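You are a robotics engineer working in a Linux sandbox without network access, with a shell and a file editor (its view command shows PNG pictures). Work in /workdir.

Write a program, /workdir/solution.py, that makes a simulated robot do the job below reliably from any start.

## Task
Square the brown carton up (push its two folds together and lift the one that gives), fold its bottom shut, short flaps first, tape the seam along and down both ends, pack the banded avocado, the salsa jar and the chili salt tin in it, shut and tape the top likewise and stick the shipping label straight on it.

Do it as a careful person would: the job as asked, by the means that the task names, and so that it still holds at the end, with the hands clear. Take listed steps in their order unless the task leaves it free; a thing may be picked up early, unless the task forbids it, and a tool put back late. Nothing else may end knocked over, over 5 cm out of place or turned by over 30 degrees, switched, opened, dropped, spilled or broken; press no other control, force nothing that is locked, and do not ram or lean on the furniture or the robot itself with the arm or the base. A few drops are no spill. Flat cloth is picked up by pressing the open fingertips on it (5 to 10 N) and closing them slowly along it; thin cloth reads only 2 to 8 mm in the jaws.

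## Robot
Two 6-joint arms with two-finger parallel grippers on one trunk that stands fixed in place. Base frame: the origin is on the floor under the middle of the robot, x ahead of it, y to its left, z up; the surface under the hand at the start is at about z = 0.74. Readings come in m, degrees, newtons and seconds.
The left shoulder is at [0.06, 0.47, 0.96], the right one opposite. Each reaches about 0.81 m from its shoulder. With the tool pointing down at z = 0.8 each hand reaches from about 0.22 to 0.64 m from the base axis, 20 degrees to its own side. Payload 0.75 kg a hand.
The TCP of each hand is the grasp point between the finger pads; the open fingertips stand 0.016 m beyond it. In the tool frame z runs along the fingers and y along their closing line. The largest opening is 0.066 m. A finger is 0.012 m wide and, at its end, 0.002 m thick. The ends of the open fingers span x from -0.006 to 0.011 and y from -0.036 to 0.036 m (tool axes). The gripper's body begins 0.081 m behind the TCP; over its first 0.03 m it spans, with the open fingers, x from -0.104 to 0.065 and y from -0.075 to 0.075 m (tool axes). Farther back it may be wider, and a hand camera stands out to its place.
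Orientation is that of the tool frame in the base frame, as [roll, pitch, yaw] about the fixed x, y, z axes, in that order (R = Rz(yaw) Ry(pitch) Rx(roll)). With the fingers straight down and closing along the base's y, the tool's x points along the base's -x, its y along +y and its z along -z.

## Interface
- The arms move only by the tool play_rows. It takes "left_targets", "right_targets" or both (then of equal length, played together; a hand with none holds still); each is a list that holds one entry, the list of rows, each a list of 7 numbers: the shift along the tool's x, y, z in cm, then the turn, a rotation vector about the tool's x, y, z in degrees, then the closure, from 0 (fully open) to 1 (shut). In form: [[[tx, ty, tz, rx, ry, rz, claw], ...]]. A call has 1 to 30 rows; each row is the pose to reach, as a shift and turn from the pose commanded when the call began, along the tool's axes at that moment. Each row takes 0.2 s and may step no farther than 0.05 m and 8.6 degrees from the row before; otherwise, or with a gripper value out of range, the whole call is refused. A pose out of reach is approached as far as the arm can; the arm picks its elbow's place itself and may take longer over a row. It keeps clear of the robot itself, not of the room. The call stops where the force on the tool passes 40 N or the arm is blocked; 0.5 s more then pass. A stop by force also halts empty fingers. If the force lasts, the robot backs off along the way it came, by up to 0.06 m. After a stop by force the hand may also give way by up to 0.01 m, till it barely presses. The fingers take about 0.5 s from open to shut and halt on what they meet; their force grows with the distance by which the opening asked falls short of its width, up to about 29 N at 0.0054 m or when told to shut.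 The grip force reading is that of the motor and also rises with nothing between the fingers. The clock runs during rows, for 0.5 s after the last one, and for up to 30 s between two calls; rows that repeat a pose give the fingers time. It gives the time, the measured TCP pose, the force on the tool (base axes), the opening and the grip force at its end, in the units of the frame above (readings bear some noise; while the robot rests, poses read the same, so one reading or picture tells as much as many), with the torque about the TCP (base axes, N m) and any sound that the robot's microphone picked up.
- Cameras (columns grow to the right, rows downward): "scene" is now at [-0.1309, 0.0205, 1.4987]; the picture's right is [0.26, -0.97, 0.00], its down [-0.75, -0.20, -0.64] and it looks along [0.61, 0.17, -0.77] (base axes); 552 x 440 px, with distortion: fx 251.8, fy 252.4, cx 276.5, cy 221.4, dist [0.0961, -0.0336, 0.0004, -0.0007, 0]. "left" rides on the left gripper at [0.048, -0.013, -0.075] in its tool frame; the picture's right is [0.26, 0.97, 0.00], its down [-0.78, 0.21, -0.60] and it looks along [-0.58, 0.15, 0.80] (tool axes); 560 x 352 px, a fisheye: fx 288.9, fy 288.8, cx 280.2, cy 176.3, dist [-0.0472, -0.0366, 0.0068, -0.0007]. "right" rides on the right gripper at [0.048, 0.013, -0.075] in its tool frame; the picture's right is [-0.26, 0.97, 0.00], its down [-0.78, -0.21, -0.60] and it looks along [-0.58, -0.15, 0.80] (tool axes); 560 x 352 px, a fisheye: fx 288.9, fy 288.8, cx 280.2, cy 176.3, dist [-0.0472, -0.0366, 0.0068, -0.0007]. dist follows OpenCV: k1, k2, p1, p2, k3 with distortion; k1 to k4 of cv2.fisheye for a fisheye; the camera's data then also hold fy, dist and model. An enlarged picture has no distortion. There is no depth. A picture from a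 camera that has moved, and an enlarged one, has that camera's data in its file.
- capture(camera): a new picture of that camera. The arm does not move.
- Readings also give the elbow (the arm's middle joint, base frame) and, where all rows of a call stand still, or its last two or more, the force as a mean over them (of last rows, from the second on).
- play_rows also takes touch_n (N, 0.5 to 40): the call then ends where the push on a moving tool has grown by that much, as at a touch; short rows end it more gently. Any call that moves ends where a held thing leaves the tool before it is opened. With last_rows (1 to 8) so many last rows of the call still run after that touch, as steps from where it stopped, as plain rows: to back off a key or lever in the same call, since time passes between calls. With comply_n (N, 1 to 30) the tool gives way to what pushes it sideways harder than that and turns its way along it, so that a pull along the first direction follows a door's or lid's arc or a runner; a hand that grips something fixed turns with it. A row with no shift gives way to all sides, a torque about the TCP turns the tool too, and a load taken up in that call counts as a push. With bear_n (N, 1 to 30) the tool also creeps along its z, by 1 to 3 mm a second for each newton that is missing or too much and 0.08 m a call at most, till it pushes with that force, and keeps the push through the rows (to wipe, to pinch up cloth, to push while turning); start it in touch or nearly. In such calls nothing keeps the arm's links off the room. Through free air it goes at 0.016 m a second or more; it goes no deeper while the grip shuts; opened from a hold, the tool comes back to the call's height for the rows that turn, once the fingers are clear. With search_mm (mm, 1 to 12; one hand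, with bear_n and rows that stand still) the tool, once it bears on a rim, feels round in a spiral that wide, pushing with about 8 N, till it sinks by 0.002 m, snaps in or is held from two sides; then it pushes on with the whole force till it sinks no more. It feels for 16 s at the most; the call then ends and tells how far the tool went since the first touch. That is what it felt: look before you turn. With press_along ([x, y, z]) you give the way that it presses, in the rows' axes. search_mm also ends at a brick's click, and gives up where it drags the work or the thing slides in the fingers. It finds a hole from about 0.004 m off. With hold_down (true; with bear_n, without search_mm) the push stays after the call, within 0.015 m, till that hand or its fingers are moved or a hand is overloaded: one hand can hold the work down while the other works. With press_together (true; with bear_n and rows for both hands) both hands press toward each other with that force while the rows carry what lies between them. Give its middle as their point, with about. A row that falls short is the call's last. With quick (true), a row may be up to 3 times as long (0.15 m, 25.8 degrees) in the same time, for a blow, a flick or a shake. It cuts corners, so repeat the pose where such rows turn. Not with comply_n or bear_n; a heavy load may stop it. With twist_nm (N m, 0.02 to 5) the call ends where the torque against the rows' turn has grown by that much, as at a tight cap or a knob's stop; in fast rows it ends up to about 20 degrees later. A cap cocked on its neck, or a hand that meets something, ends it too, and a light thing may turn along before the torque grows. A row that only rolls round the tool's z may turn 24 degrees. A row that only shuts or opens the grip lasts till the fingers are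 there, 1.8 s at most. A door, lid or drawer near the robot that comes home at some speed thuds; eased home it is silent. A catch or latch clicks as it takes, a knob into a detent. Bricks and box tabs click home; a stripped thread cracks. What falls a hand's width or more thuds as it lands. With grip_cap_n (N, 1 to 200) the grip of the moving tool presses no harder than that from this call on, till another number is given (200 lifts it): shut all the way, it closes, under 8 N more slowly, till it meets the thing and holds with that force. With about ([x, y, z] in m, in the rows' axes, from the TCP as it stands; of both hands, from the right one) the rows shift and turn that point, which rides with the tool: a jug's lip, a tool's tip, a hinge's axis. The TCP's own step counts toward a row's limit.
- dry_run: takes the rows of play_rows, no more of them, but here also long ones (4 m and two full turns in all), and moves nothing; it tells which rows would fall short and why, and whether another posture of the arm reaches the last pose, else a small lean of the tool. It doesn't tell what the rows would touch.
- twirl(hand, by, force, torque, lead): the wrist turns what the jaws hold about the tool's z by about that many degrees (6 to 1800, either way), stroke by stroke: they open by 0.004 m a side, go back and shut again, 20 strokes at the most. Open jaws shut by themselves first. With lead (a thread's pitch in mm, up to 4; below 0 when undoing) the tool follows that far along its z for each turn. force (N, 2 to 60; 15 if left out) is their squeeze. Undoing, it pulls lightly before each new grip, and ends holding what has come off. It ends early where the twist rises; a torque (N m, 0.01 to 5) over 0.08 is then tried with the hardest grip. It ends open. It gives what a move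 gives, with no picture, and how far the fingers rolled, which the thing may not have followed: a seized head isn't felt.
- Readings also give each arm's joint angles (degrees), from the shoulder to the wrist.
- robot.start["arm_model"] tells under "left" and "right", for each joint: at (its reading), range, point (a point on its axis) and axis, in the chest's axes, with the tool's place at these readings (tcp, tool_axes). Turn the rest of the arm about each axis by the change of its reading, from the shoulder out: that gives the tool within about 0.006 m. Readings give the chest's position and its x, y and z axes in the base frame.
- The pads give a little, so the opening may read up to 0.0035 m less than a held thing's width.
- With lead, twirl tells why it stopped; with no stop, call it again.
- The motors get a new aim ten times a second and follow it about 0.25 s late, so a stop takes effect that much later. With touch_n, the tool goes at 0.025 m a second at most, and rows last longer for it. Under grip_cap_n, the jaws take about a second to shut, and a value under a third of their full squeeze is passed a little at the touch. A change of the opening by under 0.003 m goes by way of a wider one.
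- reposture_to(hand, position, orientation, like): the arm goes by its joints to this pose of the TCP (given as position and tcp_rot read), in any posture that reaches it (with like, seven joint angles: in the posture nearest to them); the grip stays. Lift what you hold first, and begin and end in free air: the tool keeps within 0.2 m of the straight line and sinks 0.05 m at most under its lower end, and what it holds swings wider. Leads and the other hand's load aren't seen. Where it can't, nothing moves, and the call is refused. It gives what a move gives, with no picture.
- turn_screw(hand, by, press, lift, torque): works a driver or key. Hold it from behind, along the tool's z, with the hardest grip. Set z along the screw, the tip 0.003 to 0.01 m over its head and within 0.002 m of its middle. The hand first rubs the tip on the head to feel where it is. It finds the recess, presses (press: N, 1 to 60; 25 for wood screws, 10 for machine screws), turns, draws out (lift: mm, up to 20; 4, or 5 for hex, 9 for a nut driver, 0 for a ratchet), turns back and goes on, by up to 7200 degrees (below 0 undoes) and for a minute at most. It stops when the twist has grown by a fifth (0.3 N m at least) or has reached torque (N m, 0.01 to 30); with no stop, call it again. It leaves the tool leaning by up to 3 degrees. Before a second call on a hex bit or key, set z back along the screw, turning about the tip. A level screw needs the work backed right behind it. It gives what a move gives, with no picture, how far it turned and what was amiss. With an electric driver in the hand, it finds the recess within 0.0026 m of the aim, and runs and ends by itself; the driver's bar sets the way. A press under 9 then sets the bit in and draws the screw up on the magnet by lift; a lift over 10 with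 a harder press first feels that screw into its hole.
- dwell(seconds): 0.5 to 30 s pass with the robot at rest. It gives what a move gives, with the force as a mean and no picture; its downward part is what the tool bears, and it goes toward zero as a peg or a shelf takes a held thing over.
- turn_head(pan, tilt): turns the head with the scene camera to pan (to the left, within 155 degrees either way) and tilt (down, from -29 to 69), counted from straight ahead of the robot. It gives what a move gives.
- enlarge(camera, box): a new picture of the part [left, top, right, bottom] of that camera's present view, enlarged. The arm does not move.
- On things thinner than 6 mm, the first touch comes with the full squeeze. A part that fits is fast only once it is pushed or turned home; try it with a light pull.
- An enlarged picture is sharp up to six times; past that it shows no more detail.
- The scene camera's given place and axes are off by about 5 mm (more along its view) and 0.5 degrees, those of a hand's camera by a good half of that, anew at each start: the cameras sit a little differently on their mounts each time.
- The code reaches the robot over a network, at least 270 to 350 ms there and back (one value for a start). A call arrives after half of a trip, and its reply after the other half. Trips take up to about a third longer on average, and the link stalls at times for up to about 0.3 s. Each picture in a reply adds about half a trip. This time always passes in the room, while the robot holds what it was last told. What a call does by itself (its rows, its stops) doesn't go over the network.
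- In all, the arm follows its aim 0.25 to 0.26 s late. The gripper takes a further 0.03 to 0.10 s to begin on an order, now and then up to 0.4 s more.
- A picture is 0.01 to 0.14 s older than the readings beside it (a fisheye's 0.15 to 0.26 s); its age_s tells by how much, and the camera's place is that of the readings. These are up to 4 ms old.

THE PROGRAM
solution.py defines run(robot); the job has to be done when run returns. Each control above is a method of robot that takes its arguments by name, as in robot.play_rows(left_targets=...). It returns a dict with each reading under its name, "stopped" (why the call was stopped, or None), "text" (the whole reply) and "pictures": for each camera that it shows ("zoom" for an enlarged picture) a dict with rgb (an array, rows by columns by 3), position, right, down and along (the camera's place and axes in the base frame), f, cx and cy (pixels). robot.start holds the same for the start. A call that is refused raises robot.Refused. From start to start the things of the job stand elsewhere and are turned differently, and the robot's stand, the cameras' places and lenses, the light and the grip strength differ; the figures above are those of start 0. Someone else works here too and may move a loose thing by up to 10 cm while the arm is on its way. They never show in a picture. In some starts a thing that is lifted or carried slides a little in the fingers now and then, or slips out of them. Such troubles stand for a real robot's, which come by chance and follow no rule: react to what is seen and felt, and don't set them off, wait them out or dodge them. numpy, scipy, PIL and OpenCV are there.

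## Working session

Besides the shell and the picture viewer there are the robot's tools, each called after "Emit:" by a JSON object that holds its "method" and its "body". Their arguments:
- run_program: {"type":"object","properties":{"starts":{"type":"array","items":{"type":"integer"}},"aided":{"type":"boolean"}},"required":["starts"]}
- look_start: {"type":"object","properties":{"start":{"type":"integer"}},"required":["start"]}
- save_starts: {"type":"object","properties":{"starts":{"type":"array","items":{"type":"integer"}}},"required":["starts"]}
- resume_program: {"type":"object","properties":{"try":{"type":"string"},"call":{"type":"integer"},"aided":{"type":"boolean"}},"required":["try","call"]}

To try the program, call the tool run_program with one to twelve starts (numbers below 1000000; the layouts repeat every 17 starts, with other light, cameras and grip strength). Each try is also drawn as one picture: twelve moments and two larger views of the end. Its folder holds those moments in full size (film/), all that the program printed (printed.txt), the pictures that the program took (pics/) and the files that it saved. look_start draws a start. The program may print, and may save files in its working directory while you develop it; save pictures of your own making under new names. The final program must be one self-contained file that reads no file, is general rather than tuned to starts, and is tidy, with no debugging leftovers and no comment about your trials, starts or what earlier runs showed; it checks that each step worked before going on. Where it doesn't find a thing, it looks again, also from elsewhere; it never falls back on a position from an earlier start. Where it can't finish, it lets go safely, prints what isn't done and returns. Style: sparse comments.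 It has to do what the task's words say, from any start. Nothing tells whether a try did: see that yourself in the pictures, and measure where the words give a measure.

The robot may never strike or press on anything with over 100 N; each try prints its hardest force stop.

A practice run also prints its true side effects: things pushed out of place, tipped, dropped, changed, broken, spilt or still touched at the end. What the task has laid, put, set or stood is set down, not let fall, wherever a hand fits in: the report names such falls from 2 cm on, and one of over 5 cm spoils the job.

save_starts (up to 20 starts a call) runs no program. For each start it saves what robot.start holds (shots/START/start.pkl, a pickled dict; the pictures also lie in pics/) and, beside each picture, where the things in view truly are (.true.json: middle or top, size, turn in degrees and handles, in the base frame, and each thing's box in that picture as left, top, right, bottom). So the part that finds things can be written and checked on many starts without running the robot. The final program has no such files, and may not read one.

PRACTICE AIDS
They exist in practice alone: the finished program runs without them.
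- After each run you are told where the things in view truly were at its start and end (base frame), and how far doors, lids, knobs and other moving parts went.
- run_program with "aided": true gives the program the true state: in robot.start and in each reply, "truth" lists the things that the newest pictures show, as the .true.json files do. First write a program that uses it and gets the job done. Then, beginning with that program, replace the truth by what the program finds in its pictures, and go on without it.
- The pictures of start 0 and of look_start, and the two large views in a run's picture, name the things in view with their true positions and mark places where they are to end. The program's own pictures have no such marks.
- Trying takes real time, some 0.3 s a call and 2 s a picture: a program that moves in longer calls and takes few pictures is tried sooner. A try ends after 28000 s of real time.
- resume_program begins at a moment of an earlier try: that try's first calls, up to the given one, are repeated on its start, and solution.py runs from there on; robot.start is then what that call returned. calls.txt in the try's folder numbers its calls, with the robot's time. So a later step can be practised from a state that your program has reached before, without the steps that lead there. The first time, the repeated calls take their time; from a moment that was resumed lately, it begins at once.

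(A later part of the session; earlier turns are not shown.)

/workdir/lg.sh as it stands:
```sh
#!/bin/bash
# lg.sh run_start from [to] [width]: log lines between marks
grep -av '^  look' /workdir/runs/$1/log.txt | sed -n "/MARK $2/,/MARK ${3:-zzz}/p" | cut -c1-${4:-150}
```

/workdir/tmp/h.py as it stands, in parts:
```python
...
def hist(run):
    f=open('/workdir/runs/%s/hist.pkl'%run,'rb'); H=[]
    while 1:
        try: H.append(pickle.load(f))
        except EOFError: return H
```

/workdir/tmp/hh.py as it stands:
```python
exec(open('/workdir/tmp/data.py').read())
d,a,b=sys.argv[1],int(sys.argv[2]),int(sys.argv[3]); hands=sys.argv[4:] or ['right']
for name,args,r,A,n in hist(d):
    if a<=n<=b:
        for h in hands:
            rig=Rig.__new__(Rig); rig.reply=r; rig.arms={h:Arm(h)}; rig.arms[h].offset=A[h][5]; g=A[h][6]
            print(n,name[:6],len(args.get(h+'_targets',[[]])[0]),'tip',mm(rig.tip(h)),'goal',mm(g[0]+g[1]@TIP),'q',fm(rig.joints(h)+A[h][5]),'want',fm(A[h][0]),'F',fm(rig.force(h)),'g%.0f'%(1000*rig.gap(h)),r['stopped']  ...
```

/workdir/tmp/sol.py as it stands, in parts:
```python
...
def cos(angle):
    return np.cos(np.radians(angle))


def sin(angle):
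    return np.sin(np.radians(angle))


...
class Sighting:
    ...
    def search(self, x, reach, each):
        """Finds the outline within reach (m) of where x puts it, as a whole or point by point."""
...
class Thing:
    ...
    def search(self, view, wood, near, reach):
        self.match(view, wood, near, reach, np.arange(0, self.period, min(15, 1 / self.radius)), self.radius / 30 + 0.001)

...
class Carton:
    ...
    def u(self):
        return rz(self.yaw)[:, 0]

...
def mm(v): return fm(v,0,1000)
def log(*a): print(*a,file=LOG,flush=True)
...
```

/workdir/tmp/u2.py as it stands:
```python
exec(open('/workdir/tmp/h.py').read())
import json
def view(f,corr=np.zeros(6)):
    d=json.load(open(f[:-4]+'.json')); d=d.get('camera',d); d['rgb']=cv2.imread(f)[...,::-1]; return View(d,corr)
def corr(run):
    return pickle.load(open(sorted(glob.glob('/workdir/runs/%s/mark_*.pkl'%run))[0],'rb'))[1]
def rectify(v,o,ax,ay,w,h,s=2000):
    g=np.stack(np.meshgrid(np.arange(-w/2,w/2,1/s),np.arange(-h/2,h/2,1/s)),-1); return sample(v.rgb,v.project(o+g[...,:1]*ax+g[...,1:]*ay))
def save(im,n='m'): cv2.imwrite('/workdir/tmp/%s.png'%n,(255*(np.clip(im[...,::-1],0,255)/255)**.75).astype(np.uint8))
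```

```bash
cd /workdir && grep -a "" runs/084_start92/log.txt | sed -n '/MARK tape_bottom/,$p' | cut -c1-150; head -14 runs/084_start92/log.txt | cut -c1-170
```

```text
MARK tape_bottom call 259 t 595 22:18:12
  pinch 2.3 r(420,-261,765)e(4,-5,-3)F(0,-2,-1) C(347,-216,861) y-33 t90 kb=90 w=89 lb=90 rb=90 fb=90 kt=-2
  release r(302,-258,891)e(-0,1,6)F(-2,-1,11) C(404,-169,886) y-93 t179 w=89 rb=90 fb=90 kb=90 lb=90
  carton (356,-168,814) y-90.7 s1.6 (6,4,1,-4) 0.58  | 0 rt=9 w=89 fb=90
  release r(431,-216,868)e(-2,-0,-3)F(3,2,3) C(428,-216,792) y-31 t90 ft=-2 rt=9 fb=90 w=89 lb=90 kb=90
  carton (394,-277,843) y-30.7 s0.2 (8,-3,1,5) 0.60 err(2,1) y+0.3 |  rt=9 w=89 ft=-2 kb=90 rb=90
MARK turn_over call 291 t 679 22:20:20
  look tin (306,118,777) y0 0.85 err(-2,1) y+0
  look tin (306,117,777) y0 0.85 err(-2,0) y+0
  pick_up True
  carton (392,-276,843) y-30.5 s-0.5 (11,-3,2,-0) 0.58 err(1,2) y+0.5 |  ft=-2 rt=9 w=89 fb=90 lb=90 kb=90
  lower True
  release r(380,-226,775)e(-1,0,-1)F(3,1,2) C(428,-216,792) y-31 t90 fb=90 lb=90 w=89 kb=90 ft=-2 rb=90
   in tin ('(-37,38,763)', 'y170 t0')
  look avocado (386,94,772) y111 0.75 err(-0,2) y+6
  look avocado (386,94,772) y110 0.73 err(-0,1) y+6
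  pick_up True
  lower True
  release l(313,-78,763)e(1,2,-3)F(-0,1,3)  ft=-2 w=89 lb=90 fb=90 kb=90
  look avocado (314,-79,767) y108 0.78 err(0,1) y+4
FAILED pack_goods Failed('there is no way to bring the avocado to the carton') 
 l(293,470,1063)e(-1,-0,1)F(5,-1,2) r(294,-470,1064)e(-0,-0,1)F(6,1,3) C(428,-216,792) y-31 t90 rt=9 w=89 ft=-2 kb=90 rb=90
  release l(292,470,1063)e(-2,-0,0)F(4,-0,1) C(428,-216,792) y-31 t90 rt=9 w=89 ft=-2 kb=90 rb=90
  release r(293,-470,1063)e(-2,-0,0)F(4,0,1) C(428,-216,792) y-31 t90 rt=9 w=89 ft=-2 kb=90 rb=90
  look tray (353,83,753) y105 0.48 err(1,1) y+0
  look tin (306,117,777) y0 0.85 err(-2,0) y+0
  look avocado (386,94,772) y111 0.74 err(-0,2) y+6
  look jar (329,31,811) y0 0.88 err(-2,1) y+0
  look label (550,13,815) y16 0.67 err(-2,2) y+1
  look tape gun (431,-569,769) y16 0.73 err(4,5) y-0
  look flat carton (489,-245,750) y-89 0.87 err(0,2) y+0
[array([-0.5, -0. , -0.1, -0.2,  1.6, -2.1]), array([-0. , -0.3,  0.2,  0.7, -0.8, -2. ])] [ 0.0657 -0.2721  0.6622 -0.001   0.0013 -0.002 ] -0.87
MARK cal call 56 t 58 22:06:03
  look flat carton (490,-245,750) y-89 0.87 err(1,2) y+0
  plan 7 (350,-280,750) -0.03
  feel True r(490,-245,753)e(-0,-0,0)F(-1,-0,10) C(488,-177,742) y-89 t0 w=2
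  drag l(244,451,1024)e(-2,1,0)F(0,1,0) r(294,-469,1064)e(-0,1,2)F(-0,1,-6) C(381,-210,742) y-100 t0 w=2
  look flat carton (370,-278,750) y-100 0.86 err(1,1) y+0
```

```bash
cd /workdir && grep -a "" runs/084_start94/log.txt | sed -n '/MARK turn_over/,/MARK pack_goods/p' | cut -c1-150
```

```text
MARK turn_over call 286 t 681 22:20:57
  look tin (347,36,777) y0 0.84 err(0,-2) y+0
  look tin (347,36,777) y0 0.84 err(0,-2) y+0
  pick_up True
  carton (403,-272,843) y-31.3 s-1.2 (4,0,-3,-1) 0.59 err(3,-2) y+0.0 |  rt=3 w=90 fb=90 lb=90 kb=90
  lower True
  release r(389,-223,774)e(-3,-1,-2)F(-4,-1,3) C(437,-208,792) y-31 t90 fb=90 lb=90 w=90 kb=90 rb=90
   in tin ('(-36,37,763)', 'y-114 t0')
  look avocado (301,104,772) y-115 0.77 err(2,-2) y-2
  look avocado (300,104,772) y-117 0.82 err(1,-2) y-4
   #322 heard: thud stopped in row 12 (right hand): the held thing left the tool; the commanded pose is now the measured one
  release r(386,-242,963)e(1,-0,3)F(4,4,-1) C(438,-207,792) y-31 t90 w=90 lb=90 fb=90 kb=90
   SLIP avocado ('(444,-245,780)', 'y142 t103')
  look avocado (467,-258,767) y147 0.62 err(19,-9) y+5
  carton (406,-272,843) y-30.9 s1.6 (7,-1,-4,0) 0.64 err(4,-4) y+0.0 |  rt=3 w=90 kb=90 rb=90
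  look jar (381,118,811) y0 0.91 err(-1,-3) y+0
  look jar (381,118,811) y0 0.91 err(-1,-3) y+0
  release r(384,118,806)e(2,-0,5)F(-2,-3,2) C(438,-207,792) y-31 t90 w=90 lb=90 fb=90 kb=90
  pick_up False
  look jar (384,141,811) y0 0.93 err(-1,-3) y+0
  look jar (384,141,811) y0 0.93 err(-1,-3) y+0
  pick_up True
  lower True
  release l(344,34,800)e(-1,2,-2)F(-0,-1,2) C(438,-207,792) y-31 t90 w=90 lb=90 fb=90 kb=90
  look jar (342,33,811) y0 0.95 err(-1,-2) y+0
  look jar (342,33,811) y0 0.94 err(-1,-2) y+0
  pick_up True
  carton (404,-271,843) y-31.1 s1.2 (5,-1,-2,0) 0.59 err(2,-2) y-0.1 |  rt=3 w=90 fb=90 rb=90 kb=90
  lower False
  carton (405,-271,843) y-31.0 s-0.2 (5,-2,-3,0) 0.64 err(3,-3) y-0.0 |  rt=3 w=90 fb=90 rb=90 kb=90
  lower True
  release r(452,-259,804)e(0,-1,0)F(-1,-0,2) C(437,-208,792) y-31 t90 w=90 fb=90 rb=90 rt=2 kb=90 lb=90
   in jar ('(-23,-31,770)', 'y68 t90')
MARK pack_goods call 396 t 906 22:25:53
```

```bash
cd /workdir && python3 tmp/hh.py 084_start94 311 323 right | cut -c1-220; cat > tmp/h2.py <<'E'
exec(open('/workdir/tmp/data.py').read())
d,a,b=sys.argv[1],int(sys.argv[2]),int(sys.argv[3]); nm=sys.argv[4]
for name,args,r,A,n in hist(d):
    if a<=n<=b:
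        t=[x for x in r.get('truth',[]) if nm in x['name']]
        print(n,name,'t%.1f'%r['time_s'],'gap %.1f/%.1f'%(r['left_finger_gap']*1000,r['right_finger_gap']*1000),'gf %.1f/%.1f'%(r['left_finger_force'],r['right_finger_force']),{k:v for k,v in args.items() if 'targets' not in k},t and (mm(t[0]['centre']),t[0]['yaw'],t[0]['tilt']))
E
python3 tmp/h2.py 084_start94 311 323 avocado
```

```text
313 play_r 7 tip (302,106,807) goal (301,104,805) q (68,47,66,-2,42,4) want (68,47,66,-2,42,4) F (0,4,4) g66 
314 play_r 1 tip (302,103,801) goal (301,104,805) q (67,47,67,-1,41,3) want (68,47,66,-2,42,4) F (6,16,-4) g66 
315 play_r 1 tip (302,103,804) goal (301,104,805) q (67,47,67,-1,42,3) want (68,47,66,-2,42,4) F (0,-1,-6) g66 
316 play_r 1 tip (303,106,808) goal (301,104,805) q (67,47,66,-2,41,4) want (68,47,66,-2,42,4) F (4,9,-5) g66 
317 play_r 6 tip (301,105,775) goal (301,104,770) q (68,50,68,-2,37,4) want (68,50,67,-2,38,4) F (2,2,2) g66 
318 play_r 3 tip (301,104,772) goal (301,104,770) q (68,50,68,-2,37,4) want (68,50,67,-2,38,4) F (0,-0,4) g51 
319 play_r 5 tip (301,104,772) goal (301,104,770) q (68,50,68,-2,37,4) want (68,50,67,-2,38,4) F (-0,-0,4) g51 
320 play_r 5 tip (299,106,804) goal (301,104,805) q (68,47,67,-2,41,4) want (68,47,66,-2,42,4) F (3,6,-8) g51 
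321 play_r 30 tip (363,-138,959) goal (397,-293,959) q (59,20,83,-25,82,103) want (36,19,84,-15,97,143) F (6,10,-1) g51 
322 play_r 14 tip (384,-242,959) goal (397,-293,959) q (45,19,84,-19,93,132) want (36,19,84,-15,97,143) F (3,3,1) g39 stopped in row 12 (right hand): the held thing left the tool; the commanded pose is now the measured o
323 play_r 4 tip (386,-242,963) goal (384,-242,959) q (45,18,84,-20,93,132) want (45,19,84,-19,93,132) F (4,4,-1) g66 
313 play_rows t737.1 gap 0.0/65.5 gf 21.6/0.0 {} ('(297,101,772)', -113.0, 0)
314 play_rows t738.1 gap 0.0/65.5 gf 21.0/0.0 {} ('(297,101,772)', -113.0, 0)
315 play_rows t739.2 gap 0.0/65.5 gf 21.0/0.1 {} ('(297,101,772)', -113.0, 0)
316 play_rows t740.3 gap 0.0/65.5 gf 21.3/0.1 {} ('(297,101,772)', -113.0, 0)
317 play_rows t742.3 gap 0.0/65.5 gf 21.2/0.0 {} ('(297,101,772)', -113.0, 0)
318 play_rows t744.6 gap 0.0/51.1 gf 21.5/7.1 {'grip_cap_n': 9} ('(297,101,772)', -113.0, 0)
319 play_rows t746.5 gap 0.0/50.8 gf 21.5/7.3 {} ('(297,101,772)', -113.0, 0)
320 play_rows t748.4 gap 0.0/50.8 gf 21.4/6.9 {} ('(295,102,805)', -113.0, 0)
321 play_rows t755.3 gap 0.0/50.8 gf 21.7/6.7 {} ('(358,-132,957)', 142.0, 1)
322 play_rows t758.5 gap 0.0/39.2 gf 21.2/0.0 {} ('(444,-245,780)', 143.0, 103)
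323 play_rows t760.4 gap 0.0/65.9 gf 21.1/0.1 {} ('(444,-245,780)', 142.0, 103)
```

```bash
cd /workdir && python3 tmp/h2.py 084_start94 328 350 "salsa jar" | cut -c1-150; python3 tmp/hh.py 084_start94 336 346 right | cut -c1-150; tail -5 runs/084_start94/printed.txt; ls runs/084_start94
```

```text
332 play_rows t776.7 gap 0.0/65.9 gf 20.9/0.1 {} ('(382,121,778)', -113.0, 0)
333 play_rows t777.8 gap 0.0/65.9 gf 21.6/0.1 {} ('(382,121,778)', -113.0, 0)
336 play_rows t781.5 gap 0.0/65.9 gf 21.2/0.2 {} ('(382,121,778)', -113.0, 0)
337 play_rows t782.6 gap 0.0/65.9 gf 21.1/0.0 {} ('(382,121,778)', -113.0, 0)
338 play_rows t783.7 gap 0.0/65.9 gf 21.7/0.0 {} ('(382,121,778)', -113.0, 0)
339 play_rows t784.7 gap 0.0/65.9 gf 22.0/0.0 {} ('(382,121,778)', -113.0, 0)
340 play_rows t786.8 gap 0.0/65.9 gf 20.8/0.1 {} ('(382,121,778)', -113.0, 0)
341 play_rows t790.6 gap 0.0/0.0 gf 21.6/7.0 {'grip_cap_n': 18} ('(385,144,778)', -31.0, 0)
342 play_rows t792.6 gap 0.0/0.0 gf 21.3/7.1 {} ('(385,144,778)', -31.0, 0)
343 play_rows t795.0 gap 0.0/65.9 gf 20.7/0.1 {} ('(385,144,778)', -31.0, 0)
344 play_rows t797.2 gap 0.0/65.9 gf 21.3/0.1 {'grip_cap_n': 200} ('(385,144,778)', -31.0, 0)
345 play_rows t798.7 gap 0.0/65.9 gf 21.4/0.2 {} ('(385,144,778)', -31.0, 0)
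346 play_rows t804.4 gap 0.0/65.9 gf 21.2/0.0 {} ('(385,144,778)', -31.0, 0)
349 play_rows t811.1 gap 0.0/65.9 gf 21.4/0.1 {} ('(385,144,778)', -31.0, 0)
350 play_rows t812.5 gap 65.9/65.9 gf 0.1/0.1 {} ('(385,144,778)', -31.0, 0)
336 play_r 7 tip (384,120,846) goal (381,118,836) q (62,57,38,-1,59,1) want (62,58,40,-1,58,2) F (-9,-16,1) g66 
337 play_r 1 tip (381,118,830) goal (381,118,836) q (62,57,41,-1,57,2) want (62,58,40,-1,58,2) F (6,10,2) g66 
338 play_r 1 tip (381,116,831) goal (381,118,836) q (62,57,41,-1,57,2) want (62,58,40,-1,58,2) F (-4,-7,-4) g66 
339 play_r 1 tip (382,119,841) goal (381,118,836) q (62,57,39,-1,58,2) want (62,58,40,-1,58,2) F (-7,-13,-2) g66 
340 play_r 6 tip (383,121,814) goal (381,118,801) q (62,59,42,-1,54,2) want (62,60,42,-1,53,2) F (2,4,4) g66 
341 play_r 3 tip (384,119,808) goal (381,118,801) q (61,59,41,-1,54,2) want (62,60,42,-1,53,2) F (-1,-2,3) g0 
342 play_r 5 tip (384,119,808) goal (381,118,801) q (61,59,41,-1,54,2) want (62,60,42,-1,53,2) F (-1,-1,2) g0 
343 play_r 4 tip (384,118,806) goal (381,118,801) q (61,60,41,-1,54,2) want (62,60,42,-1,53,2) F (-2,-3,2) g66 
344 play_r 6 tip (381,120,878) goal (381,118,871) q (62,57,34,-0,65,2) want (62,56,35,-1,63,2) F (-0,0,-6) g66 
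345 play_r 3 tip (374,106,951) goal (374,105,942) q (62,50,32,-0,72,1) want (62,51,33,-1,72,2) F (2,4,-4) g66 
346 play_r 24 tip (297,-470,1066) goal (294,-470,1062) q (-1,-30,115,1,85,-2) want (0,-30,115,0,85,0) F (6,0,3) g66 
calls.txt
film
film.png
hist.pkl
log.txt
mark_cal.pkl
mark_fold_bottom.pkl
mark_fold_top.pkl
mark_pack_goods.pkl
mark_square_up.pkl
mark_stick_label.pkl
mark_tape_bottom.pkl
mark_tape_top.pkl
mark_turn_bottom_up.pkl
mark_turn_over.pkl
pics
printed.txt
s_0.png
s_1.png
s_2.png
s_3.png
s_4.png
s_5.png
s_6.png
s_7.png
s_8.png
scene_cal.pkl
scene_fold_bottom.pkl
scene_fold_top.pkl
scene_pack_goods.pkl
scene_square_up.pkl
scene_stick_label.pkl
scene_tape_bottom.pkl
scene_tape_top.pkl
scene_turn_bottom_up.pkl
scene_turn_over.pkl
solution.py
```

```bash
cd /workdir && ./lg.sh 084_start97 fold_top zzz 170 | head -50; grep -a "look tape gun\|^\[array" runs/084_start97/log.txt | cut -c1-170
```

```text
MARK fold_top call 514 t 1198 22:30:42
  pinch 21.9 r(409,-665,759)e(2,-0,0)F(-3,3,4)  w=89
  release r(407,-663,870)e(-2,2,-3)F(-0,-0,2) 
   SLIP tape gun ('(415,-687,769)', 'y23 t0')
  carton (382,-166,843) y-35.2 s-3.0 (86,46,86,46) 0.55  |  kt=44 w=89 rt=87 ft=46 lt=87 kb=90
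  carton (382,-166,843) y-35.2 s-4.0 (90,90,90,90) 0.43  |  kt=44 w=89 rt=87 ft=46 lt=87 kb=90
   #535 stopped in row 27 (right hand): the force on the tool passed its limit at 40 N (the readings are from after the stop); the commanded pose is now the m
   #536 stopped in row 3 (right hand): the force on the tool passed its limit at 40 N (the readings are from after the stop); the commanded pose is now the me
   #539 stopped in row 6 (right hand): the force on the tool passed its limit at 40 N (the readings are from after the stop); the commanded pose is now the me
   #540 stopped in row 9 (right hand): the force on the tool passed its limit at 40 N (the readings are from after the stop); the commanded pose is now the me
  pinch 0.0 r(408,-688,826)e(1,0,3)F(1,-1,-4) 
  release r(408,-688,826)e(1,0,3)F(-0,-0,1) 
   #549 stopped in row 27 (right hand): the force on the tool passed its limit at 40 N (the readings are from after the stop); the commanded pose is now the m
   #550 stopped in row 3 (right hand): the force on the tool passed its limit at 40 N (the readings are from after the stop); the commanded pose is now the me
   #553 stopped in row 7 (right hand): the force on the tool passed its limit at 40 N (the readings are from after the stop); the commanded pose is now the me
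   #554 stopped in row 9 (right hand): the force on the tool passed its limit at 40 N (the readings are from after the stop); the commanded pose is now the me
  pinch 0.0 r(408,-689,827)e(1,0,3)F(2,-2,-6) 
  release r(408,-689,828)e(1,0,3)F(0,-0,-0) 
   #563 stopped in row 27 (right hand): the force on the tool passed its limit at 43 N (the readings are from after the stop); the commanded pose is now the m
   #564 stopped in row 3 (right hand): the force on the tool passed its limit at 40 N (the readings are from after the stop); the commanded pose is now the me
   #567 stopped in row 7 (right hand): the force on the tool passed its limit at 40 N (the readings are from after the stop); the commanded pose is now the me
   #568 stopped in row 10 (right hand): the force on the tool passed its limit at 40 N (the readings are from after the stop); the commanded pose is now the m
  pinch 0.0 r(409,-689,822)e(0,0,3)F(2,-1,-5) 
  release r(410,-689,822)e(1,0,3)F(1,-1,-5) 
   #577 stopped in row 27 (right hand): the force on the tool passed its limit at 46 N (the readings are from after the stop); the commanded pose is now the m
   #578 stopped in row 3 (right hand): the force on the tool passed its limit at 40 N (the readings are from after the stop); the commanded pose is now the me
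   #581 stopped in row 9 (right hand): the force on the tool passed its limit at 40 N (the readings are from after the stop); the commanded pose is now the me
   #582 stopped in row 9 (right hand): the force on the tool passed its limit at 40 N (the readings are from after the stop); the commanded pose is now the me
  pinch 0.0 r(409,-689,815)e(1,0,2)F(2,-2,-7) 
  release r(410,-689,816)e(1,0,3)F(1,-1,-6) 
   #591 stopped in row 27 (right hand): the force on the tool passed its limit at 44 N (the readings are from after the stop); the commanded pose is now the m
   #592 stopped in row 3 (right hand): the force on the tool passed its limit at 40 N (the readings are from after the stop); the commanded pose is now the me
   #595 stopped in row 7 (right hand): the force on the tool passed its limit at 40 N (the readings are from after the stop); the commanded pose is now the me
   #596 stopped in row 11 (right hand): the force on the tool passed its limit at 40 N (the readings are from after the stop); the commanded pose is now the m
  pinch 0.0 r(410,-689,820)e(2,0,4)F(-0,3,-4) 
  release r(410,-689,820)e(2,0,4)F(-0,1,-0) 
FAILED tape_top Failed('the tape gun could not be picked up') 
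 l(293,471,1066)e(0,0,0)F(-0,-0,0) r(293,-471,1068)e(-1,-1,6)F(2,0,-5) C(420,-107,792) y-36 t90 kt=44 w=89 rt=87 ft=46 lt=87 kb=90
  release l(293,471,1066)e(0,-0,0)F(0,-0,-3) C(420,-107,792) y-36 t90 kt=44 w=89 rt=87 ft=46 lt=87 kb=90
  release r(293,-471,1070)e(-2,-1,7)F(1,0,-3) C(420,-107,792) y-36 t90 kt=44 w=89 rt=87 ft=46 lt=87 kb=90
  look tape gun (455,-468,769) y0 0.77 err(9,1) y+0
[array([-1.7, -0.3,  0.5,  3.8, -0.7,  0.3]), array([ 0.6,  0.2,  0. , -0.9, -1.5, -2.1])] [ 0.2297 -0.2177 -0.1153  0.0017 -0.0027  0.0013] -0.778235294117647
  look tape gun (455,-468,769) y0 0.76 err(9,1) y+0
  look tape gun (455,-467,769) y-1 0.73 err(9,2) y-1
  look tape gun (441,-644,769) y3 0.77 err(10,2) y-1
  look tape gun (441,-644,769) y3 0.76 err(10,2) y-1
  look tape gun (448,-645,769) y3 0.77 err(10,2) y-1
  look tape gun (448,-645,769) y3 0.76 err(10,2) y-1
  look tape gun (424,-685,769) y22 0.75 err(9,2) y-1
  look tape gun (424,-685,769) y22 0.72 err(9,2) y-1
  look tape gun (424,-685,769) y22 0.75 err(9,2) y-1
  look tape gun (424,-685,769) y22 0.73 err(9,2) y-1
  look tape gun (424,-685,769) y22 0.75 err(9,2) y-1
  look tape gun (424,-685,769) y22 0.73 err(9,2) y-1
  look tape gun (424,-685,769) y22 0.75 err(9,2) y-1
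  look tape gun (424,-685,769) y22 0.73 err(9,2) y-1
  look tape gun (424,-685,769) y22 0.75 err(9,2) y-1
  look tape gun (424,-685,769) y22 0.73 err(9,2) y-1
```

```bash
cd /workdir && ./lg.sh 084_start99 turn_bottom_up zzz 170 | grep -v "^   t goal\|heard"
```

```text
MARK turn_bottom_up call 356 t 691 22:18:49
  start_short_flap l(290,472,1063)e(-4,2,0)F(-1,1,-0) r(476,-221,1030)e(0,2,1)F(0,3,-5) C(336,-205,861) y-34 t90 rb=18 w=82
  carton (386,-155,912) y-33.6 s-8.4 (19,-2,-0,2) 0.60 err(1,-4) y+0.1 |  rb=18 w=82
  start_short_flap l(290,472,1063)e(-4,2,0)F(0,-0,0) r(299,-98,1027)e(-0,-1,-3)F(2,2,-4) C(345,-211,861) y-34 t90 lb=20 w=83 rb=18
  carton (393,-160,912) y-33.8 s-8.6 (20,-2,19,-4) 0.60 err(1,-3) y-0.0 |  rb=18 w=83 lb=20
  press_short_flaps l(292,472,1064)e(-2,2,1)F(4,-1,2) r(293,-472,1063)e(-2,-2,1)F(6,0,3) C(347,-213,861) y-32 t90 rb=60 lb=68 w=87
  carton (388,-157,912) y-31.9 s-4.5 (62,-2,68,-2) 0.62 err(0,-3) y-0.3 |  rb=60 lb=68 w=87
  carton (395,-160,912) y-31.3 s-4.1 (16,-2,24,-2) 0.56 err(7,-6) y+0.3 |  rb=60 lb=68 w=87
  press_short_flaps l(292,470,1064)e(-2,1,2)F(5,-0,4) r(378,-181,894)e(-1,0,-4)F(-1,0,4) C(348,-214,861) y-31 t90 lb=102 rb=102 w=87
  carton (389,-159,912) y-31.4 s-5.0 (98,-2,98,-0) 0.60 err(1,-4) y-0.1 |  lb=102 rb=102 w=87
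  carton (390,-159,912) y-31.7 s-5.5 (98,-3,63,-1) 0.59 err(2,-4) y-0.3 |  lb=102 rb=102 w=87
  carton (389,-159,912) y-31.5 s-4.9 (48,-3,98,0) 0.56 err(1,-4) y-0.1 |  lb=102 rb=102 w=87
  fold_long_flap l(360,-137,955)e(6,-1,2)F(5,-6,9) r(379,-183,893)e(1,-2,-5)F(-1,0,4) C(349,-216,862) y-32 t90 kb=48 rb=103 lb=102 w=87
  carton (387,-146,912) y-33.7 s-5.8 (86,51,86,-4) 0.57 err(3,-4) y+0.1 |  rb=89 w=87 lb=85 kb=51
  carton (384,-145,912) y-34.2 s-9.0 (82,-6,78,-3) 0.47 err(-0,-3) y-0.4 |  rb=89 w=87 lb=85 kb=51
  fold_long_flap l(291,474,1061)e(-3,5,-1)F(3,-1,0) r(388,-134,955)e(6,7,29)F(-4,-3,27) C(338,-207,861) y-34 t90 kb=50 fb=40 lb=86 rb=87 w=89 ft=8
  carton (382,-145,912) y-33.9 s-4.2 (86,50,86,21) 0.54 err(2,-3) y+0.1 |  fb=22 rb=87 w=90 lb=86 kb=50 ft=2
  carton (382,-145,912) y-33.7 s-4.9 (86,50,86,-11) 0.50 err(2,-3) y+0.3 |  fb=22 rb=87 w=90 lb=86 kb=50 ft=2
  fold_long_flap l(291,474,1061)e(-4,5,-1)F(1,-1,-0) r(377,-143,923)e(-1,-0,-3)F(1,1,5) C(332,-212,860) y-34 t87 kb=50 fb=82 lb=89 rb=89 w=90 ft=7
  carton (379,-147,912) y-33.9 s-4.3 (86,49,86,50) 0.55 err(0,-3) y+0.3 |  fb=49 rb=87 w=90 lb=87 kb=50
  carton (378,-146,912) y-34.7 s-7.8 (86,51,86,47) 0.54 err(-1,-2) y-0.5 |  fb=49 rb=87 w=90 lb=87 kb=50
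MARK fold_bottom call 439 t 940 22:24:02
  pinch 21.8 r(401,-589,759)e(3,3,-1)F(-4,2,3)  fb=49
  gunfit 0.84 b56 (-54,-17,-4) goal (388,-333,893) est (388,-333,896) true (389,-330,899) dR (2,-0,0) grip (-51,-14,-2) F (7,1,-0) g21.8 C(338,-203,861) y-34 t90 fb=49 kb
  sight_gun True
  hold_flaps_shut l(325,-115,914)e(-4,-1,-5)F(-0,-4,20) r(387,-371,1075)e(-3,-3,2)F(3,0,-3) C(340,-202,861) y-34 t90 lb=90 w=90 fb=89 kb=90 kt=2
  run_tape True
  release r(406,-591,757)e(5,1,1)F(-2,0,-5) C(339,-202,861) y-34 t90 fb=90
  carton (383,-147,912) y-34.5 s-4.6 (86,59,86,57) 0.41 err(3,-4) y-0.1 |  fb=90 rb=90 w=90 lb=90 kb=90
  carton (383,-147,912) y-34.5 s-4.5 (90,90,90,90) 0.49 err(3,-5) y-0.1 |  fb=90 rb=90 w=90 lb=90 kb=90
  tape_shows True
MARK tape_bottom call 493 t 1085 22:27:32
  pinch 0.0 r(414,-255,771)e(6,-4,3)F(0,-1,-3) C(327,-191,861) y-41 t90 kb=90 w=90 lb=90 rb=90 fb=90 ft=2
  release r(414,-256,771)e(6,-5,3)F(4,-2,-3) C(328,-190,861) y-42 t90 kb=90 w=90 lb=90 rb=90 fb=90
  carton (380,-141,912) y-41.8 s-4.7 (90,90,90,90) 0.47  |  fb=90 rb=90 w=90 kb=90 lb=90
  pinch 0.0 r(394,-251,767)e(3,-5,-1)F(2,-2,-4) C(321,-175,861) y-48 t90 kb=90 w=90 lb=90 rb=90 fb=90 ft=2 kt=-2
  release r(395,-252,767)e(4,-5,-1)F(0,-2,-3) C(322,-173,861) y-49 t90 kb=90 w=90 rb=90 lb=90 fb=90
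  carton (377,-130,912) y-48.2 s-4.4 (90,90,90,90) 0.50  |  rb=90 fb=90 w=90 kb=90 lb=90
  pinch 0.0 r(380,-239,767)e(3,-3,-1)F(4,-2,-4) C(313,-155,861) y-58 t90 kb=90 w=89 lb=90 rb=90 fb=90 kt=-3
  release r(381,-240,766)e(4,-3,-2)F(3,-1,-3) C(314,-154,861) y-58 t90 kb=90 w=89 lb=90 rb=90 fb=90
  carton (376,-120,912) y-57.6 s-3.9 (90,90,90,90) 0.51  |  rb=90 w=89 fb=90 kb=90 lb=90
FAILED turn_over Failed('the left hand cannot work at [ 0.42 -0.09  0.94]') 
 l(292,473,1062)e(-3,4,-0)F(4,0,2) r(293,-472,1065)e(-2,-2,2)F(1,0,-4) C(314,-154,861) y-58 t90 rb=90 w=89 fb=90 kb=90 lb=90
  release l(291,475,1062)e(-4,5,-0)F(1,-1,0) C(314,-154,861) y-58 t90 rb=90 w=89 fb=90 kb=90 lb=90
  release r(293,-472,1066)e(-2,-2,4)F(0,-0,-4) C(314,-154,861) y-58 t90 rb=90 w=89 fb=90 kb=90 lb=90
```

```bash
cd /workdir && cat > tmp/k3.py <<'E'
import re,glob,numpy as np
for d in sorted(glob.glob('runs/08[1-4]_start*')):
    T=open(d+'/log.txt',errors='ignore').read()
    if 'MARK tape_bottom' not in T: continue
    a,b=T.split('MARK tape_bottom'); b=b.split('MARK turn_over')[0]
    m=re.findall(r'  carton \((\d+),(-?\d+),\d+\) y(\S+) s(\S+) .*?(?:err\((.*?)\))?[^(]*\|',a)[-1]
    C=re.findall(r'C\((\d+),(-?\d+),\d+\) y(-?\d+)',a)[-1]; C=np.array(C,float); y=np.radians(C[2]); u=np.array([np.cos(y),np.sin(y)]); n=np.array([-u[1],u[0]])
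    out='%s y%s s%5s'%(d[5:8]+d[14:],m[2],m[3])
    if m[4]: e=np.array(eval(m[4])); out+=' vis(%3.0f,%3.0f)'%(e@u,e@n)
    for p in re.findall(r'pinch (\S+) r\((.*?)\)e\((.*?)\)F\((.*?)\) C\((\d+),(-?\d+),\d+\) y(-?\d+)(.*)',b):
        tip=np.array(eval(p[1]));e=np.array(eval(p[2]));C2=np.array(p[4:7],float); y=np.radians(C2[2]); u2=np.array([np.cos(y),np.sin(y)]); n2=np.array([-u2[1],u2[0]])
        rel=tip[:2]-C2[:2]; rt=re.search(r'rt=(-?\d+)',p[7])
        out+=' | g%s rel(%3.0f,%3.0f,%d) e(%2.0f,%2.0f) mv(%3.0f,%3.0f,%3.0f) %s'%(p[0],rel@u2,rel@n2,tip[2]-740,e[:2]@u,e[:2]@n,(C2-C)[:2]@u,(C2-C)[:2]@n,C2[2]-C[2],rt[0] if rt else ''); C=C2
    print(out)
E
python3 tmp/k3.py | cut -c1-230
```

```text
08143 y-36.0 s -4.6 vis(  3, -0) | g2.3 rel( 91, -1,28) e( 8,-3) mv( -0, -3,  0) 
08145 y-31.8 s -4.0 vis(  2, -2) | g0.0 rel(104,  9,35) e(12,-1) mv(-11, -3, -4)  | g2.2 rel( 93, -3,30) e(13,-2) mv(  0,  5,  0)  | g2.5 rel( 89, -3,29) e( 9,-3) mv(  1,  8,  0) 
08146 y-29.0 s -4.7 vis(  6,  1) | g0.0 rel(104,  1,31) e(11,-4) mv( -8,  1, -3)  | g2.2 rel( 98,  3,25) e( 8,-5) mv( -1,  4, -1) 
08147 y-33.6 s -4.5 vis(  1, -1) | g0.0 rel(103, 11,34) e(12,-2) mv(-13, -3, -5)  | g2.3 rel( 87, -1,30) e( 9,-3) mv(  1,  4,  0) 
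08148 y-36.6 s -3.2 vis(  4, -2) | g2.3 rel(101, -1,27) e( 7,-4) mv( -9,  4, -4) 
08149 y-35.1 s -3.9 vis(  4,  1) | g2.3 rel( 95,  3,29) e( 9,-4) mv( -4, -1, -2) 
08150 y-30.3 s -3.9 vis(  5,  3) | g0.0 rel(106, 13,34) e(10,-2) mv(-12, -2, -5)  | g2.5 rel( 90,  3,26) e( 6,-3) mv( -1,  3,  0) 
08156 y-28.8 s -4.2 vis(  5,  1) | g0.0 rel(106, 10,35) e(11,-3) mv(-11, -3, -5)  | g2.3 rel( 88,  1,28) e( 5,-4) mv(  1,  3,  0) 
08257 y-34.0 s -3.0 vis(  1, -1) | g2.3 rel( 86, -0,28) e( 6,-2) mv(  0, -2,  0) 
08258 y-32.0 s -4.1 vis(  1,  4) | g2.4 rel( 88,  4,28) e( 7,-3) mv( -0, -1,  0) 
08260 y-32.4 s -2.6 vis(  2,  0) | g2.3 rel( 91,  0,27) e( 9,-1) mv( -0, -1,  0) 
08262 y-36.2 s -3.5 vis(  2, -1) | g2.2 rel( 93, -0,29) e(11,-3) mv( -2, -2, -1) 
08267 y-32.8 s -4.7 vis(  5,  5) | g2.4 rel( 92,  4,26) e( 8,-3) mv( -0, -1, -1) 
08273 y-29.4 s -2.5 vis(  2, -2) | g2.4 rel( 87, -2,25) e( 6,-2) mv(  1, -2,  0) 
08376 y-35.9 s -2.9 vis(  1, -0) | g2.7 rel( 90,  2,28) e( 8,-1) mv(  0, -2,  0) 
08378 y-32.7 s -4.3 vis(  5,  3) | g2.4 rel( 90,  3,23) e( 5,-3) mv( -0, -1,  0) 
08379 y-41.0 s -2.8 | g2.2 rel( 91, -2,30) e(10,-2) mv( -1, -1,  0) 
08381 y-33.1 s -3.3 vis( -3, -1) | g2.4 rel( 86,  1,27) e( 9,-2) mv(  0, -2,  0) 
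08382 y-34.0 s -3.3 vis(  5, -2) | g2.4 rel( 94, -0,31) e(11,-1) mv(  0, -2,  0) 
08384 y-30.5 s -4.3 vis(  5,  4) | g0.0 rel(108, 13,33) e(13,-2) mv(-11, -2, -4)  | g2.4 rel( 92,  3,27) e( 8,-2) mv(  0,  4,  0) 
08385 y-33.8 s -2.3 vis(  6,  3) | g2.5 rel( 91,  3,27) e( 6,-2) mv( -0, -1,  0) 
08386 y-34.2 s -2.9 vis(  3,  8) | g2.2 rel( 91, 11,28) e( 7,-1) mv(  0, -2,  0) 
08387 y-34.3 s -2.7 vis(  1, -2) | g2.3 rel( 97, -1,29) e(10,-3) mv( -6,  2, -3) 
08388 y-33.4 s -2.8 vis(  2,  2) | g0.0 rel(107, 14,35) e(13,-2) mv(-12, -2, -6)  | g2.5 rel( 92,  2,29) e(10,-3) mv(  1,  6,  0) 
08389 y-33.4 s -3.0 vis( -6, -4) | g2.6 rel( 77, -2,24) e( 4,-3) mv(  0, -2,  0) 
08390 y-31.5 s -1.0 vis(  6, -1) | g2.3 rel( 94, -0,30) e( 9,-3) mv(  0, -2,  0) 
084100 y-35.3 s -2.0 vis(  2,  1) | g0.0 rel(104, 13,34) e(13,-2) mv(-10, -3, -5)  | g2.5 rel( 92,  3,30) e(10,-2) mv(  0,  5,  0) 
084101 y-30.2 s -2.4 vis(  4,  3) | g0.0 rel(108, 13,35) e(14,-3) mv(-10, -3, -4)  | g2.5 rel( 90,  6,29) e( 7,-2) mv(  0,  4,  0) 
084102 y-32.5 s -3.6 vis(  5,  1) | g2.3 rel( 92,  1,28) e( 8,-2) mv(  0, -2,  0) 
08491 y-33.0 s -4.4 vis(  3,  1) | g2.5 rel( 91,  2,29) e( 8,-2) mv( -0, -1,  0) 
08492 y-32.7 s -3.4 vis( -1,  1) | g2.3 rel( 86,  2,25) e( 6,-2) mv(  0, -2,  0) 
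08493 y-30.7 s -4.3 vis(  4,  0) | g2.6 rel( 90,  2,26) e( 6,-2) mv(  0, -2,  0) 
08494 y-39.6 s -4.5 vis(  2, -1) | g2.5 rel( 96, -1,29) e( 8,-4) mv( -6,  2, -2) 
08495 y-36.6 s -3.3 vis(  2,  4) | g2.5 rel( 88,  3,25) e( 6,-3) mv( -0, -1,  0) 
08496 y-35.8 s -2.9 vis(  0, -2) | g0.0 rel( 99,  8,34) e( 9, 1) mv(-11, -0, -5)  | g2.2 rel( 89, -1,30) e( 8,-1) mv(  1,  4,  0) 
08497 y-33.4 s -4.4 vis(  5,  2) | g2.4 rel( 92,  4,27) e( 8,-2) mv(  0, -2,  0) 
08498 y-31.9 s -3.7 vis( -0, -1) | g0.0 rel(102, 11,33) e(11,-0) mv(-13, -1, -5)  | g2.2 rel( 84, -0,30) e( 7,-2) mv(  0,  4,  0) 
08499 y-34.5 s -4.5 vis(  5, -2) | g0.0 rel(108,  9,31) e( 7, 0) mv(-16,  2, -7)  | g0.0 rel(105,  3,27) e( 5,-2) mv(-14, 10, -7)  | g0.0 rel(107, 12,27) e( 4,-1) mv(-18, 12,-10) 
```

```bash
cd /workdir && python3 tmp/h2.py 084_start97 518 530 "tape gun" | cut -c1-150; python3 tmp/hh.py 084_start97 520 528 right | cut -c1-170; for s in 95 96 101; do grep -a -B1 -A1 "stopped in" runs/084_start$s/log.txt | cut -c1-135; echo; done
```

```text
518 play_rows t1211.3 gap 0.0/0.0 gf 20.3/20.1 {} ('(438,-647,769)', 4.0, 0)
519 play_rows t1212.8 gap 0.0/66.0 gf 20.6/0.1 {} ('(438,-647,769)', 4.0, 0)
522 play_rows t1217.1 gap 0.0/66.0 gf 19.9/0.0 {} ('(438,-647,769)', 4.0, 0)
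523 play_rows t1219.0 gap 0.0/66.0 gf 19.9/0.1 {} ('(438,-647,769)', 4.0, 0)
524 play_rows t1222.2 gap 0.0/21.9 gf 20.2/25.8 {} ('(439,-649,769)', 5.0, 0)
525 play_rows t1223.5 gap 0.0/21.9 gf 20.7/25.8 {} ('(439,-649,769)', 5.0, 0)
526 play_rows t1226.9 gap 0.0/0.0 gf 20.5/21.0 {} ('(415,-687,769)', 23.0, 0)
527 play_rows t1228.7 gap 0.0/65.8 gf 20.3/0.1 {} ('(415,-687,769)', 23.0, 0)
528 play_rows t1230.1 gap 0.0/65.8 gf 20.6/0.1 {'grip_cap_n': 200} ('(415,-687,769)', 23.0, 0)
529 play_rows t1231.5 gap 0.0/65.8 gf 20.6/0.1 {} ('(415,-687,769)', 23.0, 0)
530 play_rows t1238.4 gap 0.0/65.8 gf 20.4/0.1 {} ('(415,-687,769)', 23.0, 0)
522 play_r 5 tip (407,-666,804) goal (406,-665,804) q (-44,16,133,82,26,58) want (-44,16,133,82,26,58) F (-5,3,3) g66 
523 play_r 5 tip (407,-666,759) goal (406,-665,759) q (-43,25,132,99,26,39) want (-44,25,133,100,26,39) F (-3,4,4) g66 
524 play_r 5 tip (409,-665,759) goal (406,-665,759) q (-43,25,132,100,26,39) want (-44,25,133,100,26,39) F (-2,2,4) g22 
525 play_r 2 tip (409,-665,759) goal (406,-665,759) q (-43,25,132,100,26,39) want (-44,25,133,100,26,39) F (-3,3,4) g22 
526 play_r 10 tip (409,-664,876) goal (409,-665,873) q (-49,7,138,94,39,46) want (-49,8,137,94,39,46) F (3,-5,-4) g0 
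527 play_r 4 tip (407,-663,870) goal (409,-665,873) q (-49,8,138,94,39,46) want (-49,8,137,94,39,46) F (-0,-0,2) g66 
528 play_r 3 tip (409,-666,905) goal (409,-665,903) q (-49,2,136,86,39,57) want (-49,2,136,85,39,57) F (1,-0,-6) g66 
  look label (535,3,815) y19 0.70 err(5,3) y-0
   #501 stopped in row 1 (left hand): the force on the tool passed its limit at 51 N (the readings are from after the stop); the comman
   #502 stopped in row 7 (left hand): the force on the tool passed its limit at 40 N (the readings are from after the stop); the comman
   #503 stopped in row 4 (left hand): the force on the tool passed its limit at 55 N (the readings are from after the stop); the comman
  pinch 0.0 l(470,-47,874)e(0,1,-1)F(-5,11,12) C(444,-138,792) y-39 t90 ft=90 lt=90 w=89 fb=90 rt=90 kt=90 lb=90
   #506 stopped in row 7 (left hand): the force on the tool passed its limit at 52 N (the readings are from after the stop); the comman
  seat 0.14 sw12->8.4 (-3,0,-2) yaw 2.4 ('(530,0,815)', 19.0, 0) gap 0.0
--
  look label (535,3,815) y19 0.70 err(5,3) y-0
   #527 stopped in row 3 (left hand): the held thing left the tool; the commanded pose is now the measured one
  pinch 0.0 l(496,-8,828)e(1,-1,3)F(2,-4,-6) C(444,-138,792) y-39 t90 ft=90 fb=90 lt=90 w=89 lb=90 kt=90 kb=90

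  feel True l(398,75,744)e(0,-1,0)F(10,-9,-2) C(391,-41,742) y-109 t0 w=2
   #91 stopped in row 2 (right hand): the force on the tool passed its limit at 43 N (the readings are from after the stop); the comman
  feel True r(280,-272,745)e(-0,0,0)F(0,-3,-2) C(391,-41,742) y-109 t0 w=2
--
  close_in l(399,80,743)e(2,4,-0)F(1,1,19) r(290,-244,751)e(1,4,3)F(4,2,-7) C(396,-25,742) y-109 t0 w=2
   #104 stopped in row 2 (right hand): the force on the tool passed its limit at 44 N (the readings are from after the stop); the comma
  feel True r(287,-259,746)e(-0,0,0)F(-1,-4,-0) C(396,-26,742) y-109 t0 w=2
   #109 stopped in row 1 (right hand): the force on the tool passed its limit at 41 N (the readings are from after the stop); the comma
  feel True r(296,-250,747)e(1,0,2)F(5,0,-7) C(400,-21,742) y-109 t0 w=2

  feel True r(301,-434,748)e(-0,-0,1)F(7,-4,-6) C(361,-187,742) y-99 t0 w=2
   #96 stopped in row 1 (right hand): the force on the tool passed its limit at 40 N (the readings are from after the stop); the comman
  feel True r(301,-411,748)e(-0,1,1)F(-1,-3,4) C(365,-176,743) y-100 t0 w=2
```

```bash
cd /workdir && cat tmp/data.py | head -40; cat dry.py | head -70
```

```text
exec(open('/workdir/tmp/u2.py').read())
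def truth(s):
    T={}
    for f in glob.glob('/workdir/shots/%d/pics/*.true.json'%(s%17)): T.update({t['name']:t for t in json.load(open(f))['things']})
    for d in ('030_start%d'%(s%17),'063_start%d'%(s%17+17)):
        for f in glob.glob('/workdir/runs/%s/mark_*.pkl'%d): T={**pickle.load(open(f,'rb'))[5],**T} if len(pickle.load(open(f,'rb')))>5 else T
    G={9:(.421,-.494,4),10:(.421,-.6,24),11:(.395,-.406,26),12:(.446,-.469,0),13:(.519,-.506,7),14:(.443,-.361,18),15:(.421,-.516,25),16:(.426,-.591,14),5:(.497,-.593,16),6:(.447,-.459,16),7:(.427,-.574,16)}
    if s%17 in G: g=G[s%17]; T['red tape gun']=dict(centre=[g[0],g[1],.769],yaw=g[2])
    if 'brown carton' not in T and 'brown carton inside' in T:
        t=T['brown carton inside']; T['brown carton']=dict(centre=vec(*t['top'][:2],.742)+rz(t['yaw'])[:,1]*.045,yaw=t['yaw'])
    return T
def pics(s,c=True):
    d='063_start%d'%s; F=sorted(glob.glob('/workdir/runs/%s/pics/*zoom.png'%d))[17:]; k=corr(d) if c else np.zeros(6)
    return dict(zip(('L','M','R','tray','label','gun','flat'),[view(f,k) for f in F]))
def zoom(d,call,c=np.zeros(6)):
    "the enlarged picture of that call of a try"
    E=[int(l.split()[0]) for l in open('/workdir/runs/%s/calls.txt'%d) if l.strip().endswith('enlarge')]
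    F=sorted(glob.glob('/workdir/runs/%s/pics/*zoom.png'%d),key=lambda f:int(f.split('/')[-1].split('_')[0])); E=E[-len(F):]
    return view(F[E.index(call)],c)
"kinematic dry run of the job on a fake layout: dry.py layout [v]"
import os,sys,shutil,glob,json; S=int(sys.argv[1]); D='/tmp/dry%d'%S; shutil.rmtree(D,ignore_errors=True); os.makedirs(D); src=open('/workdir/solution.py').read(); os.chdir(D)
exec(compile(src,'/workdir/solution.py','exec'))
d=open('/workdir/tmp/data.py').read(); exec(d[d.index('def truth'):d.index('def pics')]); T0=truth(S)
class Robot:
    class Refused(Exception): pass
    start=pickle.load(open('/workdir/shots/%d/start.pkl'%S,'rb'))
def fake(self,name,**a):
    r=dict(self.reply); r.update(stopped=None,text=''); r.pop('truth',None); NCALL[0]+=1; self.sounds.append('rip')
    for h in HANDS:
        arm=self.arms[h]; T=a.get(h+'_targets')
        if T:
            last=np.zeros(7)
            for t in np.array(T[0]):
                if norm(t[:3]-last[:3])>5 or norm(rotvec(turn(last[3:6]).T@turn(t[3:6])))>8.6: log('!! STEP',h,NCALL[0],t-last)
                last=t
        if T or a.get('hand')==h:
            q=arm.q-arm.offset; p,R,_=forward(h,q)
            r[h+'_position']=p; r[h+'_tcp_rot']=Rotation.from_matrix(R).as_euler('xyz',degrees=True); r[h+'_joint angles']=np.insert(q,2,0); r[h+'_finger_gap']=max(arm.jaws,.003,.02*(arm.load[0]>0))
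    self.reply=r
    return dict(r,pictures={'scene':None})
NEAR={}
def where():
    f=sys._getframe(); n=[]
    while f:
        if f.f_code.co_filename.endswith('solution.py') and f.f_code.co_name not in('new','move','play','<lambda>','job','run','shift','follow','<module>','commands','told','note'): n.append(f.f_code.co_name)
        f=f.f_back
    return '<'.join(n[:4])
def note(k,v,lim):
    if v<lim: k=(MEM.get('step'),)+k; NEAR[k]=min(NEAR.get(k,(99,)),(round(v),where()))
_told=Arm.told
def told(self,q,push):
    r=_told(self,q,push); sc=SC[0]
    if sc:
        h=self.hand; p,R,_=forward(h,q); w=where(); P=sc.rig.body(h,[(p,R,self.jaws)]); c=self.aim+self.drag
        note((h,'range'),min((c-LOW).min(),(HIGH-c).min()),3); note((h,'stretch'),1000*(.6-stretch(h,p,R)),3)
        for n,t in sc.things.items():
            if t.place is None or n=='flat carton' or n=='tape gun' and h=='right' and(sc.rig.arms['right'].load[0]==.3 or 'gun' in w) or n in GOODS and any(x in w for x in('pick_up','lower','let_go','relay')) or n=='label' and 'label' in MEM['step']: continue
            note((h,n),1000*clearance(P,t.blocks()),5)
        for n,b in zip(('platform','leaflet','wall'),sc.obstacles('carton')[-3:]): note((h,n),1000*clearance(P,[b]),5)
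        if sc.carton and ('swing' in w or 'sight' in w): note((h,'carton'),1000*clearance(P,[sc.carton.block()]),5)
        o='left' if h=='right' else 'right'; A=sc.rig.arms[o]
        if norm(A.goal[0]-p)<.4: note((h,'other'),1000*cKDTree(P).query(sc.rig.body(o,[(*A.goal,A.jaws)]))[0].min(),12)
    return r
from scipy.spatial import cKDTree
_posture=posture
def posture(h,way,now=None):
    q,m=_posture(h,way,now)
    if now is not None:
        note((h,'posture'),m,4)
        if q is not None: m=max(m,0)
    return q,m
Arm.told=told
def look_for(self,name,near,reach):
    t=self.things[name]
    if t.place is None: T=T0[TN[name]]; t.yaw=T['yaw']+90*(name=='label'); t.place=vec(*T['centre'][:2],t.height)+rz(t.yaw)[:,0]*{'avocado':-.0055,'flat carton':.07}.get(name,0)
    return not(name=='label' and reach<.05)
RND=np.random.default_rng(S+int(os.environ.get('SEED',0))*17)
def kfit(k,view,reach,skew):
    k.score=1; k.skew=0 if k.flaps['near']>40 else k.skew
    if reach>.01 and not hasattr(k,'c0'): k.c0=k.centre,k.yaw
    if reach>.01: k.centre=k.c0[0]+np.r_[RND.uniform(-.008,.008,2),0]+k.n*.015*(k.flaps['left']>20); k.yaw=k.c0[1]+RND.uniform(-3,3)
after(None,'slide_carton',lambda r,rig,k,*a:k.__dict__.pop('c0',0))
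def dr(r,rig,ways):
    if len(ways)==2:
        f=SC[0].things['flat carton']; a,b=([w[k][0]+w[k][1]@TIP for w in ways.values()] for k in(0,-1)); f.yaw+=wrap(heading(b[0]-b[1])-heading(a[0]-a[1])); f.place=np.r_[(b[0]+b[1])[:2]/2,f.height]; log('  plan turn',mm(f.place),round(f.yaw))
after(None,'drag',dr)
def search(t,*a): t.score=1; t.yaw=WORK_YAW
def feel(self,h,way,force,most,step=0): self.shift(h,way*.012,self.arms[h].push+way*force); return True
Scene.look_for=look_for; Carton.fit=kfit; Thing.search=search; wood_tone=lambda v:np.zeros(3); Rig.holds=lambda *a,**k:True; Eye.look=lambda *a:None
```

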